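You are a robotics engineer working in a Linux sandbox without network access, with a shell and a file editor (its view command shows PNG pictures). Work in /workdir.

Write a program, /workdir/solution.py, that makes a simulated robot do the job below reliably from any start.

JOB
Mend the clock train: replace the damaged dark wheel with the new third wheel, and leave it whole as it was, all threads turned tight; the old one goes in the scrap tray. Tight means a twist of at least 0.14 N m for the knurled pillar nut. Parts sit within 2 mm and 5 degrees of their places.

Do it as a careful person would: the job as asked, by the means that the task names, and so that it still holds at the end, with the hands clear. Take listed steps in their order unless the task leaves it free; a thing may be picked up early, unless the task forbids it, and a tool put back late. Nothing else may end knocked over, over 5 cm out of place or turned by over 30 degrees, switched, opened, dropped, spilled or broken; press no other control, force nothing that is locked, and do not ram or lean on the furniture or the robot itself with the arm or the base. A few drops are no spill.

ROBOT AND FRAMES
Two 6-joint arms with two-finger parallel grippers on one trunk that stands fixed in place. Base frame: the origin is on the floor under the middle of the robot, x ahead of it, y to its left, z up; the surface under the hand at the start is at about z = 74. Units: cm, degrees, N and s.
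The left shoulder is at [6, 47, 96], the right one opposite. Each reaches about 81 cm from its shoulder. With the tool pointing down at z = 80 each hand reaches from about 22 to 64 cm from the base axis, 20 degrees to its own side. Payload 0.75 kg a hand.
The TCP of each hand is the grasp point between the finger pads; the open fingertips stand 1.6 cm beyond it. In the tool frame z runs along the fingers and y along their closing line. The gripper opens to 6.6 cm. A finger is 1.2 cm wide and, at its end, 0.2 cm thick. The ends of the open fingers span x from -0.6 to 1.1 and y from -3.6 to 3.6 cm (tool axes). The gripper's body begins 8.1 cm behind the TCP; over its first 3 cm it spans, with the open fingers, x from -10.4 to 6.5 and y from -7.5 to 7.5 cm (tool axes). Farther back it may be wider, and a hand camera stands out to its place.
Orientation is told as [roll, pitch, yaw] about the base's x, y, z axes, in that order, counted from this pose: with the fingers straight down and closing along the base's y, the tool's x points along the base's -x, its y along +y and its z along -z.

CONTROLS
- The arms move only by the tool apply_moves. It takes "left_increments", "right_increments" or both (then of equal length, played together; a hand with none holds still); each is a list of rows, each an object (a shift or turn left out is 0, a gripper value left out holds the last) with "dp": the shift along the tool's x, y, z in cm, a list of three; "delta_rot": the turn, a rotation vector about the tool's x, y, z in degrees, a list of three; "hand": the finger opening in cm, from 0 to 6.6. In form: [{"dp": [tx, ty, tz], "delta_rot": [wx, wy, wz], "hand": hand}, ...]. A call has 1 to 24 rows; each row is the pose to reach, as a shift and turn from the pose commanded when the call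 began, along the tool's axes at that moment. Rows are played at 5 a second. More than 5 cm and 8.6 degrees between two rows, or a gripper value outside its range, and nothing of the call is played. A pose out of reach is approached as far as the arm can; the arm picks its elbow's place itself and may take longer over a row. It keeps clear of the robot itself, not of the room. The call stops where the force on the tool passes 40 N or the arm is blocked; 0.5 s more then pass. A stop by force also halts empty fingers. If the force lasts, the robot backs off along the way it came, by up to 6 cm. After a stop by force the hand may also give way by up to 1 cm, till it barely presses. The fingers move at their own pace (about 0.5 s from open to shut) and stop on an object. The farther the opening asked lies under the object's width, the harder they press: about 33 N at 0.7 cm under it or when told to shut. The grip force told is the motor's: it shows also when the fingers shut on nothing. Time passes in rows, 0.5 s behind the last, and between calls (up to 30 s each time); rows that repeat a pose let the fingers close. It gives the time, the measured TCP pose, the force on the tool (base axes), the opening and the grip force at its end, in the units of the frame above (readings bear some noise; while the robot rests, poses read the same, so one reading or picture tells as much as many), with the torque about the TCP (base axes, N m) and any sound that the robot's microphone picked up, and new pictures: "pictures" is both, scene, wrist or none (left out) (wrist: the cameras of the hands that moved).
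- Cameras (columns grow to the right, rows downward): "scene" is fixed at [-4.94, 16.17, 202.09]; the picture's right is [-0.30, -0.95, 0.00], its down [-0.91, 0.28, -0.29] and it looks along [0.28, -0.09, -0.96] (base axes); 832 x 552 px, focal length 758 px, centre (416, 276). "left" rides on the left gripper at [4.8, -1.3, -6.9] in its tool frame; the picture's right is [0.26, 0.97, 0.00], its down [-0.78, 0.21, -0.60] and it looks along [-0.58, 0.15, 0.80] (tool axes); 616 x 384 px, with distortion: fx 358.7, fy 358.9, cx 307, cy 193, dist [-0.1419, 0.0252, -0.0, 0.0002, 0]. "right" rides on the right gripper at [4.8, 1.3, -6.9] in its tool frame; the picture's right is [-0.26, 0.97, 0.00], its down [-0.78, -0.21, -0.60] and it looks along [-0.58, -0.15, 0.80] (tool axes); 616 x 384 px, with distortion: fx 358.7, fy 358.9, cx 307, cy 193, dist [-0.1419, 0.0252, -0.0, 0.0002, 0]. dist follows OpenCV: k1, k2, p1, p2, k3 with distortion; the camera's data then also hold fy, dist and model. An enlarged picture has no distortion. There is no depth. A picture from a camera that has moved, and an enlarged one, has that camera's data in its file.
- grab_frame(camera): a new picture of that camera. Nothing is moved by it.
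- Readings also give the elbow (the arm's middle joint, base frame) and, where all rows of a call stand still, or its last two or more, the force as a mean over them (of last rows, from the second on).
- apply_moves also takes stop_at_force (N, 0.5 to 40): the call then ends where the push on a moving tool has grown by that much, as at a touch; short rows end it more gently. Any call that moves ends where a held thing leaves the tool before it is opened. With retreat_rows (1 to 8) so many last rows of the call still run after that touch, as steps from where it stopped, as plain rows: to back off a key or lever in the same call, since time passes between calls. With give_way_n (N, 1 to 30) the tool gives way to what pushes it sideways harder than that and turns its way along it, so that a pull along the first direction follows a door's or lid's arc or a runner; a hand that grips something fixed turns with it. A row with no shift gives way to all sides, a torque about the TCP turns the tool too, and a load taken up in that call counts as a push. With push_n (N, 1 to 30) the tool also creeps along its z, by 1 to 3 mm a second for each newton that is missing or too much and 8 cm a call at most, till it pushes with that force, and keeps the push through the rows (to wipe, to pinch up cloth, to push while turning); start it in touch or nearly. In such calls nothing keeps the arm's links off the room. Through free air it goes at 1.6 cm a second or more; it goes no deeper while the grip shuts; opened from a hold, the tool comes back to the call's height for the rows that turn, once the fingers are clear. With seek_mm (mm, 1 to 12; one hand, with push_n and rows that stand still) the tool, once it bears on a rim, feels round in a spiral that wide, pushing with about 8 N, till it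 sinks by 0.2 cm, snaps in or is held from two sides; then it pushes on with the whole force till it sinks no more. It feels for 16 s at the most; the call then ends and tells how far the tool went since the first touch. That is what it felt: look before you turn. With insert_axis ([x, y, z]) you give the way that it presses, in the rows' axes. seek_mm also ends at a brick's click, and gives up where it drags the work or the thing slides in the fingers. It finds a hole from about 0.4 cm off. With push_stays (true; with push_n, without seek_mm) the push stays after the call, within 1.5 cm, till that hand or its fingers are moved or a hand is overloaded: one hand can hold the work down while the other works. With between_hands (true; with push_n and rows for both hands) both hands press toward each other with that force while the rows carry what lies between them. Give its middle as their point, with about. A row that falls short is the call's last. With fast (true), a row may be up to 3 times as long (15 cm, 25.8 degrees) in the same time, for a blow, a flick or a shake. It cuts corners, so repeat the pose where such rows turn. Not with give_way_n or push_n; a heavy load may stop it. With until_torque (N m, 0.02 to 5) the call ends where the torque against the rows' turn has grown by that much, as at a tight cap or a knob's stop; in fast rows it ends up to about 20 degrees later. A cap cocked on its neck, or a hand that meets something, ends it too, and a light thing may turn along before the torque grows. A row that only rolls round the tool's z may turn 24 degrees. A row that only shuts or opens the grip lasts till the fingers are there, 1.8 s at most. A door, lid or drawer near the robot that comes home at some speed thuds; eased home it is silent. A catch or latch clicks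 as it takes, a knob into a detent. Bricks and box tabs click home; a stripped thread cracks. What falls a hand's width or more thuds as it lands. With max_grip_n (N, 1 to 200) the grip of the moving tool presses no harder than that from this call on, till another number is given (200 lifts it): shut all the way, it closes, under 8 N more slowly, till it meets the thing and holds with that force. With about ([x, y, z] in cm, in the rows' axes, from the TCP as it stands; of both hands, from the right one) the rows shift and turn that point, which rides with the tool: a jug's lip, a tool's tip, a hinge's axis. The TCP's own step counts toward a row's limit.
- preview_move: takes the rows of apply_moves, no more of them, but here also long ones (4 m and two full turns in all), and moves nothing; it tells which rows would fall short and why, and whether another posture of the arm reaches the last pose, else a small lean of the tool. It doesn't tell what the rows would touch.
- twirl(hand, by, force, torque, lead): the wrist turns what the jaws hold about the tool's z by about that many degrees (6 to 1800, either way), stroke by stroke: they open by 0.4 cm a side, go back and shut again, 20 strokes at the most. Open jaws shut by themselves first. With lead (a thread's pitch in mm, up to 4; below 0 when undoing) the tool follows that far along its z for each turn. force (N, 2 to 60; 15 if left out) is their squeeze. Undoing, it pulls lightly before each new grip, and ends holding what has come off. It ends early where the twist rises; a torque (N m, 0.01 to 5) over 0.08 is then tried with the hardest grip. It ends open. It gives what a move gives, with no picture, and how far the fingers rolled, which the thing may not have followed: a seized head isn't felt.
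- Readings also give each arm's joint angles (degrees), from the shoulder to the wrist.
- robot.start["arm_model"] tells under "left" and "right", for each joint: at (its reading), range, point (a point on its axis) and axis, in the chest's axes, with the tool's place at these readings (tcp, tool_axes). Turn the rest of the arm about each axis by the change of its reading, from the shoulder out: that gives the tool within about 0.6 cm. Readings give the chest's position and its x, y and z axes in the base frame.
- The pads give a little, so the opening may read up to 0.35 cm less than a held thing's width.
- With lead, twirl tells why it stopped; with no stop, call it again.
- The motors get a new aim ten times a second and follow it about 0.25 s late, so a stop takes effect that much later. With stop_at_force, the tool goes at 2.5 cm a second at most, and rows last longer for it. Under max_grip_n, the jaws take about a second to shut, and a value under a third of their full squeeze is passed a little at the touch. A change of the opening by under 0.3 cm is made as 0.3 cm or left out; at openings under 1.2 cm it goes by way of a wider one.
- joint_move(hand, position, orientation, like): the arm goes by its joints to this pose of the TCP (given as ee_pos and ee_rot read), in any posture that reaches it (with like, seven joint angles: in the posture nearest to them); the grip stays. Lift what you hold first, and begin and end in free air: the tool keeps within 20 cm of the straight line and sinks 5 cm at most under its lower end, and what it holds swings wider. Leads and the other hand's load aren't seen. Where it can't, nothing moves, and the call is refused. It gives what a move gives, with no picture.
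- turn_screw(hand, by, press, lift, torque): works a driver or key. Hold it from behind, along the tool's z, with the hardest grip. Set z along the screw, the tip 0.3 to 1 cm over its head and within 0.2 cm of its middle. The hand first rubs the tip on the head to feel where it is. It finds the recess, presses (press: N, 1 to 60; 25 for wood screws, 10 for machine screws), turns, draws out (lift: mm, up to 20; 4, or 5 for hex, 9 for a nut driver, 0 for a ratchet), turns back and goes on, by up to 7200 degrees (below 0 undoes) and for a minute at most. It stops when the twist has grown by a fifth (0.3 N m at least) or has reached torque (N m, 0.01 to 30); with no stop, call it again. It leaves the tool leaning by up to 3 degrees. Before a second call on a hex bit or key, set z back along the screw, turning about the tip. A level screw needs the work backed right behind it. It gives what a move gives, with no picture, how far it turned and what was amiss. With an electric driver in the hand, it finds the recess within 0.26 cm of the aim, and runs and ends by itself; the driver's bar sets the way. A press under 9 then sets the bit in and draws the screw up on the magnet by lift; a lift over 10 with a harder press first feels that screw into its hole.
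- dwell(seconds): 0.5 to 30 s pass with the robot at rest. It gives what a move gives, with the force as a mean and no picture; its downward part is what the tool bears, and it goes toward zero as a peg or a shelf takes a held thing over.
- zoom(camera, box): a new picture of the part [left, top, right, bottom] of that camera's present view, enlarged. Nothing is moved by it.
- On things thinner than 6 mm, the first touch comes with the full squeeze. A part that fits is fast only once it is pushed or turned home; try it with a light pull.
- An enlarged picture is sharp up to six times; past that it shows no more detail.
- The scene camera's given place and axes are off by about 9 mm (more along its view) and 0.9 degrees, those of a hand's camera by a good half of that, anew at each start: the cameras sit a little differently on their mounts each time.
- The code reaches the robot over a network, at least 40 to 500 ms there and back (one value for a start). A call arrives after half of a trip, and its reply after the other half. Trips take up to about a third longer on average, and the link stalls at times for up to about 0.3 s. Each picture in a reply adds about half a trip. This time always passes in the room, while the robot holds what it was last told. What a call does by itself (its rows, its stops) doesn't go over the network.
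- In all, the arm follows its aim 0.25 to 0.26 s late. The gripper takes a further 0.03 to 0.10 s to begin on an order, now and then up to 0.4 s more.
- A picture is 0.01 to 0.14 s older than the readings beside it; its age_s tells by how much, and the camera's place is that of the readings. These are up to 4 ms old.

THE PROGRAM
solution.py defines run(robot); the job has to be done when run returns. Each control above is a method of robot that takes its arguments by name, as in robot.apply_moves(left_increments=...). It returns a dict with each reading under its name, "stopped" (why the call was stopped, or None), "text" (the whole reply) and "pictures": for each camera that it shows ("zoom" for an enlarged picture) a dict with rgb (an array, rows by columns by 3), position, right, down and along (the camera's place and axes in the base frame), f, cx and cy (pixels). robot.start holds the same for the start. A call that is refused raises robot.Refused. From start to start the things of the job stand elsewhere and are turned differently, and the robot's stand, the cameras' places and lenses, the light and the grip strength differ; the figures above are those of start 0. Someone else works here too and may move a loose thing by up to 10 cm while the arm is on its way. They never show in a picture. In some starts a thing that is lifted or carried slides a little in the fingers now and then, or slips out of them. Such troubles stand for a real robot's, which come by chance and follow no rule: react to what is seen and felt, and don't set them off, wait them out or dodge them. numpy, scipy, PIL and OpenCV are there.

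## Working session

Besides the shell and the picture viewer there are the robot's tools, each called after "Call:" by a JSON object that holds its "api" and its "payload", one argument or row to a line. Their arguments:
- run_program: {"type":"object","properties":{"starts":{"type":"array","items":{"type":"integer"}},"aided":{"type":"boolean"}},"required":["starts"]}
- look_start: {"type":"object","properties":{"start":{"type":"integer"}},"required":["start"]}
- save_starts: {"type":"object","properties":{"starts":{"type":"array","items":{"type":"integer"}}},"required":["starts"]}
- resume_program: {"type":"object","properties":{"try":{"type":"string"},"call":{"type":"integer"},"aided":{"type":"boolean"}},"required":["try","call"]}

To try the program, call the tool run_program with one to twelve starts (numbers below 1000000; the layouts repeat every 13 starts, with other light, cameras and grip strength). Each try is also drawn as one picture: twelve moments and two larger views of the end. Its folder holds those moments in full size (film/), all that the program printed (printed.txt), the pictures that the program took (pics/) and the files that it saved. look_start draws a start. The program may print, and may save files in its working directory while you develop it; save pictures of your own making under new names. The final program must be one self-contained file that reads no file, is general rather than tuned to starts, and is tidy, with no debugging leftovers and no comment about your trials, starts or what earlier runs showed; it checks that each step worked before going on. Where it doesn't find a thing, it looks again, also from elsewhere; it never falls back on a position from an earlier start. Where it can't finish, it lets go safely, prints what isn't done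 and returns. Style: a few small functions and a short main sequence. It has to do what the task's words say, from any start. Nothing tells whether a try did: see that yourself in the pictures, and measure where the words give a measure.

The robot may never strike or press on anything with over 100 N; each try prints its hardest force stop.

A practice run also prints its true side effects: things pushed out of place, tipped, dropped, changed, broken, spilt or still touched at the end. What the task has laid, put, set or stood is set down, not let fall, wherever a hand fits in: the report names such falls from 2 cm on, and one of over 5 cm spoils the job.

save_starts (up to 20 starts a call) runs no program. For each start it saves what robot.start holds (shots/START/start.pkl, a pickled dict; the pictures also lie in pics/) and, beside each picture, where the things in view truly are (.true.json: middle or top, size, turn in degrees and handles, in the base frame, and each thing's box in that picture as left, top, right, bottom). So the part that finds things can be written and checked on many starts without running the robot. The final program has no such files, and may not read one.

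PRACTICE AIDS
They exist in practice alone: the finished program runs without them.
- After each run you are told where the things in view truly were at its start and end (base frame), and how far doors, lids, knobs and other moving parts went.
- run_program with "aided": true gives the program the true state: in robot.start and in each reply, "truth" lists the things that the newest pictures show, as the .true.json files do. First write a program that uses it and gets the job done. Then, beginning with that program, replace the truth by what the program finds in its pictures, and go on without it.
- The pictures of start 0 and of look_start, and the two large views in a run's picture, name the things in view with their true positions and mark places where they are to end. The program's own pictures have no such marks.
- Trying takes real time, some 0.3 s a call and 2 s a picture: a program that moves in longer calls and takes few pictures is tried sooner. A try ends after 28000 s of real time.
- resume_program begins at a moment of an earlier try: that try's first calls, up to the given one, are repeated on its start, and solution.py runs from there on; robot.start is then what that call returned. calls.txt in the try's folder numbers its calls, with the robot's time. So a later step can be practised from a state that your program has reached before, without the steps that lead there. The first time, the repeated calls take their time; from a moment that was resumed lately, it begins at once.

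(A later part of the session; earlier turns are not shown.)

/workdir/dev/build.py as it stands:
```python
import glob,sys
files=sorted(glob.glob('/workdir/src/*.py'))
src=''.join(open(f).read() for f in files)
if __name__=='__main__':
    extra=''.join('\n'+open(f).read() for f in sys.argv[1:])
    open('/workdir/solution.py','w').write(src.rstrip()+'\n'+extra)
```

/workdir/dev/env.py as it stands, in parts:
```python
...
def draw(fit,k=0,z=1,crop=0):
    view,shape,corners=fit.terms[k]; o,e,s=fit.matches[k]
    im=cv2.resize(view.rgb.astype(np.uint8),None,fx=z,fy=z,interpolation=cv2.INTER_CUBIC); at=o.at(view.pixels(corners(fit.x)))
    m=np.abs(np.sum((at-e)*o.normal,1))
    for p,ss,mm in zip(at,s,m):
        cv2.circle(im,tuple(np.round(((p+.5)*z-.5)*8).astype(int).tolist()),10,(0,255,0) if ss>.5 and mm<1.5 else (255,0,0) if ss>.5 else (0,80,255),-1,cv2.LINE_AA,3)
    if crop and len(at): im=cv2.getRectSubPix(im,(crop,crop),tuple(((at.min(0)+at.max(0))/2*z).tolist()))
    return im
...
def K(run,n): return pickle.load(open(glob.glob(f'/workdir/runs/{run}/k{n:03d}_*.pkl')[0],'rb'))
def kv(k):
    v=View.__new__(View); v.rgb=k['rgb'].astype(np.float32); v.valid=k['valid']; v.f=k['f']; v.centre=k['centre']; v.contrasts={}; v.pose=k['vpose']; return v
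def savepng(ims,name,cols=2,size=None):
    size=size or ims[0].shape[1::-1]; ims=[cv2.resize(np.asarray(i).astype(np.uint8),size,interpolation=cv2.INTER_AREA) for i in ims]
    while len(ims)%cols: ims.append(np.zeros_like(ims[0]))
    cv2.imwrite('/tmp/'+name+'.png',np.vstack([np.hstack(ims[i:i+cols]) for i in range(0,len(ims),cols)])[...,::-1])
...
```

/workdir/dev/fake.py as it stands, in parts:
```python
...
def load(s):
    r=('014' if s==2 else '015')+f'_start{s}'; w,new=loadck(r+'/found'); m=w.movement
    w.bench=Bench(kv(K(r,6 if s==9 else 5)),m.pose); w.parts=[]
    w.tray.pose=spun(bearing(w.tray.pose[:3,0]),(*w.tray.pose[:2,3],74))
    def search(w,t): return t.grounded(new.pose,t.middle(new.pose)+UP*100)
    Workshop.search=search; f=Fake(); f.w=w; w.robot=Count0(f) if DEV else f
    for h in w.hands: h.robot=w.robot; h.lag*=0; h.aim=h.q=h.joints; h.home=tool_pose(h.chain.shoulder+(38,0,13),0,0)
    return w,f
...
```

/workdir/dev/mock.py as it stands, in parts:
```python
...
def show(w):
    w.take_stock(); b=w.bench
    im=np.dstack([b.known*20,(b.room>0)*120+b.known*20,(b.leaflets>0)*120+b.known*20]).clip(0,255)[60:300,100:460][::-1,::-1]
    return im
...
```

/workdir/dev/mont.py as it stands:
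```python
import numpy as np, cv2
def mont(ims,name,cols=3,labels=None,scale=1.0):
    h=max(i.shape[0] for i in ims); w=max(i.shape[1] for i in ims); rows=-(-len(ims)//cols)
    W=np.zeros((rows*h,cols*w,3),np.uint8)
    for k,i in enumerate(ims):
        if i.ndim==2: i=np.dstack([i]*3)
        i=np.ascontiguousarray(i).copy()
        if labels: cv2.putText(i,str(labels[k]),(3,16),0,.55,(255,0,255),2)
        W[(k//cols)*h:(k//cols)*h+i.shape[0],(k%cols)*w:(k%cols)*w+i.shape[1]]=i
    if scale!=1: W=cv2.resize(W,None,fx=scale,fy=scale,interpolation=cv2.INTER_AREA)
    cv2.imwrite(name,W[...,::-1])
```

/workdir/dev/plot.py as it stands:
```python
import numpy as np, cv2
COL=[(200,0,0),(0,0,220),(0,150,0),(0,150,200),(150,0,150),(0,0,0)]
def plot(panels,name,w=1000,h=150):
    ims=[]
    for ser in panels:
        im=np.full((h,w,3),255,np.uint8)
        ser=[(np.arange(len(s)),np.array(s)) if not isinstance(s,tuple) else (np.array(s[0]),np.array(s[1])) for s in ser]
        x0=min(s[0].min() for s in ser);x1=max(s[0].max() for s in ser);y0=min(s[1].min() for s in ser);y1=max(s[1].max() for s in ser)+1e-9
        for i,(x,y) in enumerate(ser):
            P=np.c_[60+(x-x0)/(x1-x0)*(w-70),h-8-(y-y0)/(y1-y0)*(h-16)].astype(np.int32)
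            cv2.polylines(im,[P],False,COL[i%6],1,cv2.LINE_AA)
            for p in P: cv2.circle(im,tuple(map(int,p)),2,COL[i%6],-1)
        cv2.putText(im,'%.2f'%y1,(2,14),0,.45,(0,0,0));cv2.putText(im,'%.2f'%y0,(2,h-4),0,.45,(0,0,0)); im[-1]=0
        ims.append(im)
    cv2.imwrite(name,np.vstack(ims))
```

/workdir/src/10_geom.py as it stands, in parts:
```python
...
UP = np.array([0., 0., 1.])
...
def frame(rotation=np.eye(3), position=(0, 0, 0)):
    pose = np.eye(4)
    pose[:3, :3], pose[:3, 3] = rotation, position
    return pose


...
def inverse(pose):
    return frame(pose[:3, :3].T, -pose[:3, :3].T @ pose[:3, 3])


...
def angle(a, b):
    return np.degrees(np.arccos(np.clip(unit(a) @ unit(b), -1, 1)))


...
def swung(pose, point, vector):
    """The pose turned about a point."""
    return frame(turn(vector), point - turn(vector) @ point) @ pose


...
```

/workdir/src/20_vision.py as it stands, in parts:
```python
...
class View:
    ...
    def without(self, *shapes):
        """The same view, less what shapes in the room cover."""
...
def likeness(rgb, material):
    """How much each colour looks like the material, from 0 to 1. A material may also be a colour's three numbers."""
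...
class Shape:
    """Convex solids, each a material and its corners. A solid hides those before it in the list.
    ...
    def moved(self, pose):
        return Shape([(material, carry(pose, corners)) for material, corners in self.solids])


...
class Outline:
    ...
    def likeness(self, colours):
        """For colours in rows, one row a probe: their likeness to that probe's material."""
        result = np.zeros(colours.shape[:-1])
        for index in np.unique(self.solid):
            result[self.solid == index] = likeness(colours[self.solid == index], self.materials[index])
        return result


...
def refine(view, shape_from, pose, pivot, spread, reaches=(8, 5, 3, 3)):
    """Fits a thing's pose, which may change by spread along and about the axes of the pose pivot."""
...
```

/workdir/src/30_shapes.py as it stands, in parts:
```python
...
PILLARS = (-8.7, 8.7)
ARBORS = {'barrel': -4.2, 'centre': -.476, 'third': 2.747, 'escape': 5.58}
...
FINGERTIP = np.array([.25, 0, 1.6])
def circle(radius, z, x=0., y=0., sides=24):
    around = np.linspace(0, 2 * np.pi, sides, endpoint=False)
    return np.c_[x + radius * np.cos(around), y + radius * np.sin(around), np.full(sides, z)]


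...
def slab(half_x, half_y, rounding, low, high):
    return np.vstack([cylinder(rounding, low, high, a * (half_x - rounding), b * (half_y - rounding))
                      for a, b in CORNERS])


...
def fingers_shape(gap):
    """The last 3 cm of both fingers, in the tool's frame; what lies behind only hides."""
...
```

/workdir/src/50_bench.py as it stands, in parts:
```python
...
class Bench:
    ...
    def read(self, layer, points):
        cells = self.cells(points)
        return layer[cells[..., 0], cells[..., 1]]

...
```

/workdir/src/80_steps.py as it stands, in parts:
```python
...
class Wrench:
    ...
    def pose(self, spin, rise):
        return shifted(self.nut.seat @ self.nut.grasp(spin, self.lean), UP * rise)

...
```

View /tmp/a.png

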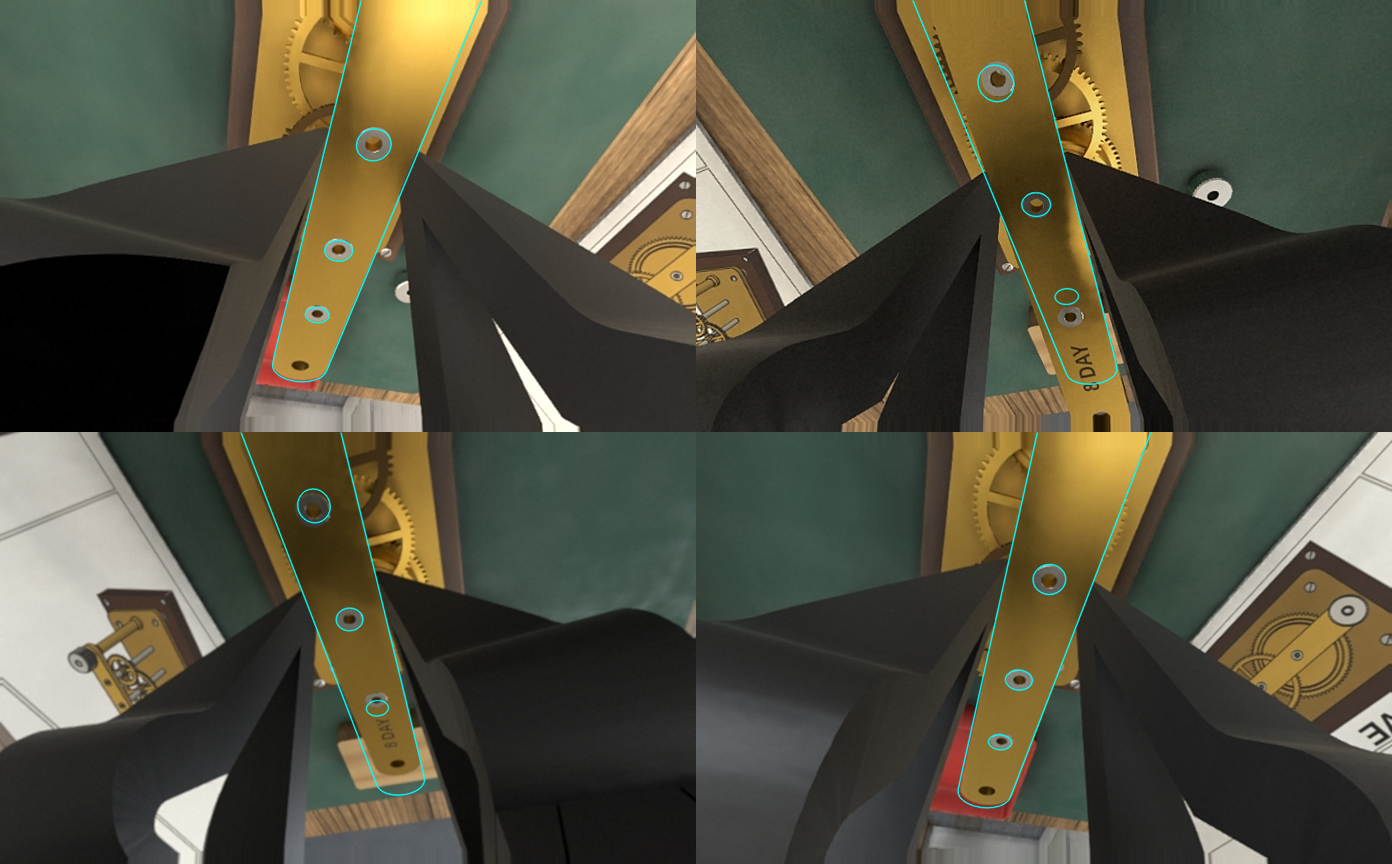

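```bash
cd /workdir && cat > /tmp/b.py <<'E'
exec(open('/workdir/dev/env.py').read())
import types
ks=[]
for p in sorted(glob.glob('/workdir/runs/0[12]*/k*_*.pkl')):
    k=pickle.load(open(p,'rb'))
    if k.get('part')=='train bridge': k['p']=p.split('runs/')[1][:17]; ks.append(k)
pickle.dump(ks,open('/tmp/bridge_ks.pkl','wb'))
def shape2(eye=None):
    return Shape([('brass', slab(9.7, 1, .99, 0, .4))]+[('no brass', circle(.38, .4, x)) for x in ARBORS.values()])
def shape3(eye=None):
    return Shape(shape2().solids+[('no brass', circle(.33, .4, x)) for x in PILLARS])
def gauge(k,shape,tilts=(0,-10,10),spread=[.3, .05, .3, 1.2, 8, 1.2],reaches=(14,9,5,3,3)):
    v=kv(k).without(fingers_shape(k['gap']).moved(k['pose'])); pads=k['pose']@frame(position=FINGERTIP-UP*.4); pose=k['pose']@k['hold']
    fits=[refine(v,shape,swung(pose,pads[:3,3],pads[:3,1]*t),pads,spread,reaches) for t in tilts]
    f=max(fits,key=lambda e:e.merit); h=inverse(k['pose'])@f.pose
    return '%5.2f %5.2f t%4.1f s%.2f n%3d'%(h[0,3],h[2,3],angle(f.pose[:3,2],UP),f.support,f.count)
if __name__=='__main__':
  for k in ks:
    t=[t for t in k['truth'] if 'bridge' in t['name']]
    print(k['p'],'%5.2f %5.2f'%tuple(k['hold'][[0,2],3]),'T',t[0]['tilt'] if t else None,'|',gauge(k,bridge_shape),'|',gauge(k,shape2),'|',gauge(k,shape3))
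E
python3 /tmp/b.py
```

```text
016_start7/k013_l  0.34  1.66 T 11 |  0.45  1.64 t11.7 s0.68 n115 |  0.46  1.63 t11.8 s0.68 n116 |  0.46  1.63 t11.8 s0.68 n116
016_start7/k014_l  0.45  1.65 T 0 |  0.39  1.74 t 0.6 s0.95 n161 |  0.39  1.74 t 0.6 s0.95 n161 |  0.39  1.74 t 0.6 s0.95 n161
018_start7/k012_l  0.21  1.75 T 0 |  0.27  1.62 t 0.4 s0.98 n176 |  0.27  1.62 t 0.3 s0.98 n176 |  0.27  1.62 t 0.3 s0.98 n176
018_start7/k013_l  0.27  1.62 T 1 |  0.31  1.56 t 1.7 s0.45 n 80 |  0.32  1.56 t 1.7 s0.45 n 79 |  0.32  1.56 t 1.7 s0.45 n 79
018_start7/k014_l  0.31  1.56 T 0 |  0.32  1.54 t 0.6 s0.44 n 78 |  0.32  1.55 t 0.4 s0.45 n 79 |  0.32  1.55 t 0.4 s0.45 n 79
018_start7/k015_p  0.31  1.56 T 0 |  0.33  1.53 t 0.9 s0.43 n 76 |  0.35  1.49 t 1.2 s0.43 n 76 |  0.35  1.49 t 1.2 s0.43 n 76
023_start0/k013_l  0.25  1.56 T 1 |  0.27  1.51 t 1.4 s0.57 n100 |  0.26  1.52 t 1.4 s0.58 n 99 |  0.27  1.50 t 1.4 s0.61 n115
023_start0/k014_l  0.27  1.51 T 1 |  0.26  1.52 t 0.3 s1.00 n175 |  0.26  1.52 t 0.3 s0.99 n175 |  0.26  1.52 t 0.3 s0.98 n187
023_start11/k013_  0.19  1.51 T 6 |  0.31  1.41 t 6.6 s0.63 n113 |  0.32  1.39 t 6.6 s0.62 n112 |  0.33  1.38 t 6.7 s0.60 n119
023_start12/k013_  0.32  1.63 T 0 |  0.56  1.24 t 4.7 s0.49 n 71 |  0.56  1.23 t 4.7 s0.48 n 69 |  0.56  1.23 t 4.7 s0.48 n 69
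023_start2/k034_l  0.19  1.81 T 1 |  0.30  1.69 t 1.0 s0.54 n 89 |  0.31  1.68 t 1.0 s0.54 n 89 |  0.31  1.68 t 1.0 s0.56 n101
023_start2/k035_l  0.30  1.69 T 0 |  0.27  1.77 t 0.2 s0.98 n162 |  0.26  1.77 t 0.2 s0.99 n164 |  0.26  1.77 t 0.2 s0.95 n172
023_start5/k013_l  0.12  1.62 T 13 |  0.05  1.66 t 9.9 s0.48 n 81 |  0.05  1.64 t 9.5 s0.49 n 84 |  0.05  1.64 t 9.5 s0.48 n 84
023_start8/k014_l  0.17  1.61 T 6 |  0.24  1.53 t 6.5 s0.46 n 75 |  0.25  1.51 t 6.6 s0.51 n 84 |  0.25  1.51 t 6.6 s0.53 n 91
```

```bash
cd /workdir && cat > /tmp/c.py <<'E'
exec(open('/workdir/dev/env.py').read())
ks=pickle.load(open('/tmp/bridge_ks.pkl','rb'))
ims=[]
for i in (9,12,4,13):
    k=ks[i]
    v=kv(k).without(fingers_shape(k['gap']).moved(k['pose'])); pads=k['pose']@frame(position=FINGERTIP-UP*.4); pose=k['pose']@k['hold']
    fits=[refine(v,bridge_shape,swung(pose,pads[:3,3],pads[:3,1]*t),pads,[.3, .05, .3, 1.2, 8, 1.2],(14,9,5,3,3)) for t in (0,-10,10)]
    print([(round(f.support,2),round(f.count),(inverse(k['pose'])@f.pose)[:3,3],round(angle(f.pose[:3,2],UP),1)) for f in fits])
    ims.append(draw(max(fits,key=lambda e:e.merit)))
savepng(ims,'a')
E
python3 /tmp/c.py
```

```text
[(0.47, 68, array([ 0.54, -0.01,  1.26]), np.float64(4.3)), (0.47, 67, array([0.54, 0.  , 1.28]), np.float64(3.6)), (0.49, 71, array([ 0.56, -0.01,  1.24]), np.float64(4.7))]
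[(0.48, 82, array([ 0.05, -0.01,  1.66]), np.float64(9.9)), (0.47, 81, array([ 0.04, -0.01,  1.66]), np.float64(10.6)), (0.35, 61, array([ 0.44, -0.07,  0.91]), np.float64(4.3))]
[(0.44, 79, array([0.32, 0.  , 1.54]), np.float64(0.6)), (0.44, 79, array([0.31, 0.  , 1.55]), np.float64(0.4)), (0.28, 51, array([ 0.58, -0.03,  1.07]), np.float64(4.3))]
[(0.46, 75, array([0.24, 0.01, 1.53]), np.float64(6.5)), (0.46, 76, array([0.24, 0.01, 1.53]), np.float64(6.5)), (0.46, 75, array([0.25, 0.01, 1.52]), np.float64(6.6))]
```

View /tmp/a.png

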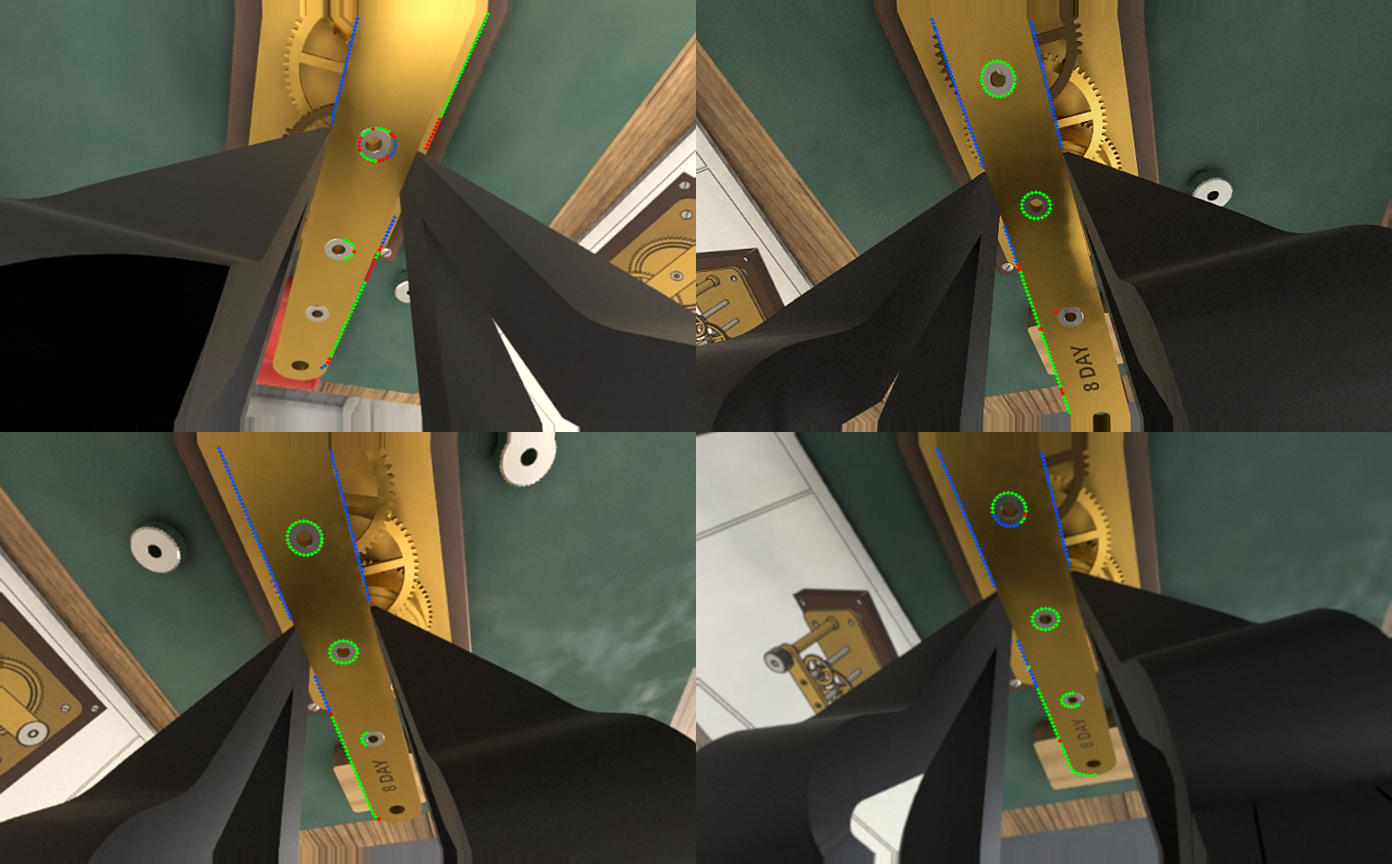

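```bash
cd /workdir && cat > /tmp/b.py <<'E'
exec(open('/workdir/dev/env.py').read())
ks=pickle.load(open('/tmp/bridge_ks.pkl','rb'))
def shape2(eye=None):
    return Shape([('no brass', circle(.38, .4, x)) for x in ARBORS.values()])
def shape3(eye=None):
    return Shape(shape2().solids+[('no brass', circle(.33, .4, x)) for x in PILLARS])
def shape4(eye=None):
    return Shape([('steel', circle(.38, .4, x)) for x in ARBORS.values()])
def gauge(k,shape,tilts=(0,-10,10),spread=[.3, .05, .3, 1.2, 8, 1.2],reaches=(14,9,5,3,3),show=None):
    v=kv(k); pads=k['pose']@frame(position=FINGERTIP-UP*.4); pose=k['pose']@k['hold']
    fits=[refine(v,shape,swung(pose,pads[:3,3],pads[:3,1]*t),pads,spread,reaches) for t in tilts]
    f=max(fits,key=lambda e:e.merit); h=inverse(k['pose'])@f.pose
    if show is not None: show.append(draw(f))
    return '%5.2f %5.2f %5.2f t%4.1f s%.2f n%3d'%(h[0,3],h[1,3],h[2,3],angle(f.pose[:3,2],UP),f.support,f.count)
ims=[]
T=(0,-4,4,-8,8,-12,12)
for k in ks:
    t=[t for t in k['truth'] if 'bridge' in t['name']]
    print(k['p'],'%5.2f %5.2f'%tuple(k['hold'][[0,2],3]),'T%2d'%t[0]['tilt'] if t else None,'|',gauge(k,shape2,T),'|',gauge(k,shape3,T,show=ims),'|',gauge(k,shape4,T))
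savepng([ims[i] for i in (9,12,2,13)],'a')
E
python3 /tmp/b.py
```

```text
016_start7/k013_l  0.34  1.66 T11 |  0.49  0.02  1.58 t12.1 s1.00 n 61 |  0.48  0.02  1.59 t12.0 s0.92 n 70 |  0.48  0.02  1.60 t12.0 s1.00 n 61
016_start7/k014_l  0.45  1.65 T 0 |  0.45  0.01  1.65 t 0.3 s1.00 n 61 |  0.44  0.01  1.65 t 0.3 s0.96 n 74 |  0.44  0.00  1.66 t 0.3 s1.00 n 61
018_start7/k012_l  0.21  1.75 T 0 |  0.32  0.01  1.53 t 1.0 s1.00 n 62 |  0.32  0.01  1.53 t 1.0 s0.97 n 76 |  0.31  0.01  1.55 t 0.9 s1.00 n 62
018_start7/k013_l  0.27  1.62 T 1 |  0.32  0.00  1.55 t 1.9 s0.98 n 61 |  0.31 -0.00  1.57 t 1.6 s0.97 n 76 |  0.31  0.00  1.56 t 1.8 s1.00 n 62
018_start7/k014_l  0.31  1.56 T 0 |  0.35  0.01  1.50 t 0.9 s1.00 n 62 |  0.33  0.01  1.53 t 0.5 s0.94 n 73 |  0.32  0.01  1.54 t 0.6 s1.00 n 62
018_start7/k015_p  0.31  1.56 T 0 |  0.34  0.01  1.50 t 1.0 s1.00 n 62 |  0.33  0.01  1.52 t 0.8 s0.90 n 70 |  0.33  0.01  1.52 t 0.9 s1.00 n 62
023_start0/k013_l  0.25  1.56 T 1 |  0.27 -0.00  1.51 t 1.4 s1.00 n 58 |  0.27 -0.00  1.50 t 1.5 s0.99 n 73 |  0.27 -0.00  1.51 t 1.4 s1.00 n 58
023_start0/k014_l  0.27  1.51 T 1 |  0.27 -0.01  1.50 t 0.5 s1.00 n 58 |  0.28 -0.01  1.49 t 0.5 s0.97 n 72 |  0.27 -0.00  1.50 t 0.4 s1.00 n 58
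023_start11/k013_  0.19  1.51 T 6 |  0.32 -0.01  1.40 t 6.7 s1.00 n 57 |  0.32 -0.01  1.40 t 6.6 s0.89 n 65 |  0.31 -0.01  1.40 t 6.7 s1.00 n 57
023_start12/k013_  0.32  1.63 T 0 |  0.36 -0.02  1.62 t 0.8 s1.00 n 61 |  0.36 -0.02  1.62 t 0.8 s0.79 n 61 |  0.36 -0.01  1.63 t 0.8 s1.00 n 61
023_start2/k034_l  0.19  1.81 T 1 |  0.35  0.01  1.60 t 1.6 s1.00 n 56 |  0.33  0.00  1.64 t 1.3 s0.95 n 67 |  0.32  0.00  1.66 t 1.2 s1.00 n 55
023_start2/k035_l  0.30  1.69 T 0 |  0.35  0.01  1.61 t 0.7 s1.00 n 56 |  0.35  0.01  1.61 t 0.7 s0.93 n 67 |  0.32  0.00  1.66 t 0.4 s0.96 n 52
023_start5/k013_l  0.12  1.62 T13 |  0.03  0.00  1.65 t12.2 s1.00 n 64 |  0.02 -0.00  1.68 t12.9 s0.99 n 68 |  0.03  0.00  1.67 t12.5 s0.97 n 61
023_start8/k014_l  0.17  1.61 T 6 |  0.26  0.01  1.49 t 6.8 s0.98 n 59 |  0.26  0.01  1.48 t 6.9 s0.87 n 66 |  0.25  0.01  1.52 t 6.6 s0.86 n 51
```

```bash
cd /workdir && grep -l "left the tool" runs/*/log.txt runs/*/printed.txt; for f in $(grep -l "left the tool" runs/0{16,17,18,19,20,21,22}*/log.txt runs/0{16,17,18,19,20,21,22}*/printed.txt 2>/dev/null); do echo "## $f"; grep -B4 -A3 "left the tool" $f | cut -c1-170; done | head -80
```

```text
runs/022_start11/log.txt
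runs/022_start7/log.txt
runs/023_start2/log.txt
runs/023_start5/log.txt
runs/013_start5/printed.txt
runs/018_start7/printed.txt
runs/019_start5/printed.txt
runs/020_start5/printed.txt
## runs/022_start11/log.txt
 SEEK from [-0.14  0.07  0.96] F [0.3 0.9 0. ] lag [ 0.15 -0.3  -0.94]
   >> the left tool went since the first touch: [0.07, -0.06, -0.15]
   stay [-0.02  0.    0.01] dt 1.0 F [-1.2  1.7  1.9]
   touch [ 0.05 -0.02  0.51] end [ 0.14 -0.02  0.36] dt 18.9 stopped False F [-1.2  1.7  1.9] [(38.5, 12.7, 83.3, -16.0, 0), (38.5, -4.7, 82.7, -90.0, 0)]
   >> stopped in row 9 (left hand): the held thing left the tool
   stay [0.03 0.02 0.  ] dt 1.1 F [-0.2  1.1  0.1]
LOST the first pillar nut slipped out of the fingers
  spot k14 first pillar nut True [31.17  4.93 74.86] az 0 tilt 0 sup 0.79 n 38 cpu 0.1
## runs/022_start7/log.txt
   stroke t 157.1 turns 6.15 rise 0.60 before 0.01 after -0.02 [-0.01  0.  ] F [-6.4 -3.5  0.2] Tz -0.02 2.05 30.2 -0.01>-0.01
   pull True ['0.42/-2N', '0.89/-2N']
  sight k8 r t 159.9 True [-0.01 -0.11 -0.   -0.02 -0.02  0.05] sup 0.89 n 73 sd [0.03 0.04 0.04]
  gauge True [ 0.09 -0.03  0.07 -0.   -0.    0.  ] at [ 0.37 -0.03  2.16]  tilt 0.3 [(53.8, -7.8, 84.2, -82.0, 1), (41.6, -19.9, 82.7, -135.0, 0)]
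   >> heard: thud, thud | stopped in row 5 (right hand): the held thing left the tool
   stay [-0.09 -0.07 -0.02] dt 1.0 F [-2.5 -2.  -0.6]
Trying again: the first pillar nut slipped out of the fingers.
  spot k9 first pillar nut False [52.67 -2.1  74.69] az -0 tilt 0 sup 0.17 n 8 cpu 0.1
## runs/018_start7/printed.txt
  settle True [-0.06 -0.05 -0.02] [-0.23  0.15 -0.28] dt 2.0
  sight k18 r t 495.7 True [ 0.   -0.01 -0.06  0.07  0.07  0.04] sup 1.00 n 97 sd [0.1  0.1  0.09]
  gauge True [-0.03  0.04 -0.1   0.38 -9.44 -0.13] at [-0.06  0.04  1.82] sup 0.73 n 54 tilt 8.8 [(41.2, -8.7, 74.7, -152.0, 0), (52.9, -21.0, 78.4, -81.0, 0)]
CHECKPOINT held1 call 248 t 495.7
   >> stopped in row 5 (right hand): the held thing left the tool; the commanded pose is now the measured one
Trying again: the pillar nut slipped out of the fingers.
  spot k19 pillar nut True [ 57.52 -26.37  74.84] az -1 tilt 0 sup 0.87 n 41 cpu 0.1
  sight k20 r t 510.6 False [-0.02  0.01  0.14 -0.21 -0.18 -0.01] sup 0.00 n 0 sd [0.15 0.16 0.15]
## runs/019_start5/printed.txt
== take_out first pillar nut t 27.2 10:13
  sight k6 l t 36.3 True [ 0.12 -0.25  0.19  0.16  0.19 -0.08] sup 0.87 n 244 sd [0.09 0.08 0.05]
  settle True [ 0.01  0.06 -0.05] [ 0.09  0.03 -0.07] dt 0.0
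   stroke t 43.9 turns 0.46 rise 0.05 before -0.16 after -0.22 [ 0.04 -0.2 ] F [-5.1  4.7  3.1] Tz -0.07 2.06 22.1
   >> stopped in row 7 (left hand): the held thing left the tool; the commanded pose is now the measured one
   stroke t 50.8 turns 0.46 rise 0.05 before 0.14 after -0.06 [0.19 0.25] F [ 0.5 -0.4  0.1] Tz 0.08 0.0 17.8
Trying again: the first pillar nut is not between the fingers.
  spot k7 first pillar nut False [63.27  3.63 74.7 ] az -0 tilt 0 sup 0.27 n 13 cpu 0.1
--
   stroke t 186.4 turns 0.46 rise 0.05 before -0.08 after -0.04 [-0.03 -0.12] F [-0.8 -0.8 -1.4] Tz -0.07 2.07 22.0
   stroke t 194.8 turns 1.35 rise 0.13 before 0.31 after 0.10 [0.33 0.1 ] F [  8.4 -11.7 -10.9] Tz -0.06 1.81 22.3
   stroke t 203.2 turns 2.23 rise 0.22 before 0.24 after 0.39 [0.2  0.02] F [  2.7  -3.4 -12.3] Tz -0.07 1.88 22.7
   stroke t 211.4 turns 3.12 rise 0.31 before 0.26 after 0.32 [0.31 0.08] F [  5.1  -7.2 -11.5] Tz -0.08 1.85 22.1
   >> stopped in row 16 (left hand): the held thing left the tool; the commanded pose is now the measured one
   stroke t 220.4 turns 3.12 rise 0.31 before 0.26 after 0.90 [0.36 0.03] F [-0.8  0.7  0. ] Tz -0.01 0.0 17.7
Trying again: the first pillar nut is not between the fingers.
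  spot k33 first pillar nut False [63.27  3.63 74.7 ] az -0 tilt 0 sup 0.27 n 13 cpu 0.1
## runs/020_start5/printed.txt
   stroke t 241.4 turns 0.54 rise 0.60 before -0.66 after -0.94 [-0.35  0.31] F [ 3.6 -5.5  0.9] Tz -0.04 2.02 22.2 -0.22>-0.15
   pull False 0.02 [ 0.7 -0.2 11.2]
   >> heard: thud
  settle False [-0.33  0.15 -0.38] [0.52 0.39 0.15] dt 2.0
   >> stopped in row 6 (left hand): the held thing left the tool; the commanded pose is now the measured one
   stroke t 252.6 turns 0.54 rise 0.60 before -0.38 after -0.08 [-0.36  0.06] F [-0.6  2.2 -0.7] Tz 0.01 0.0 16.8 -0.22>-0.15
LOST the first pillar nut is not between the fingers
  spot k21 first pillar nut True [48.07  6.81 74.83] az -0 tilt 0 sup 0.67 n 32 cpu 0.1
```

```bash
cd /workdir && sed -n '/== scrap/,$p' runs/023_start0/log.txt | grep -n "damaged" | head -4 | cut -c1-150; cat > /tmp/a.py <<'E'
exec(open('/workdir/dev/env.py').read())
ims=[]
for run,n in (('023_start0',20),('023_start2',41)):
    k=K(run,n); v=kv(k); ims+= [v.rgb, np.dstack([likeness(v.rgb,'red')*255]*3)]
for run in ('023_start0','023_start2'):
    for p in sorted(glob.glob(f'/workdir/runs/{run}/k*_spot.pkl')):
        k=pickle.load(open(p,'rb'))
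        if k['name']=='damaged wheel': print(p); v=kv(k); ims+=[v.rgb,np.dstack([likeness(v.rgb,'dark')*255]*3)]; break
savepng(ims,'a',cols=2,size=(560,350))
E
python3 /tmp/a.py
```

```text
1:== scrap damaged wheel t 268.7 12:04
29:  spot k40 damaged wheel False [ 36.42 -19.94  76.02] az 80 tilt 128 sup 0.00 n 0 cpu 0.3
30:  spot k41 damaged wheel False [54.94 18.   76.01] az 158 tilt 126 sup 0.26 n 34 cpu 0.4
31:  spot k42 damaged wheel False [51.76 -7.71 76.42] az -159 tilt 45 sup 0.25 n 39 cpu 0.4
/workdir/runs/023_start0/k040_spot.pkl
/workdir/runs/023_start2/k061_spot.pkl
```

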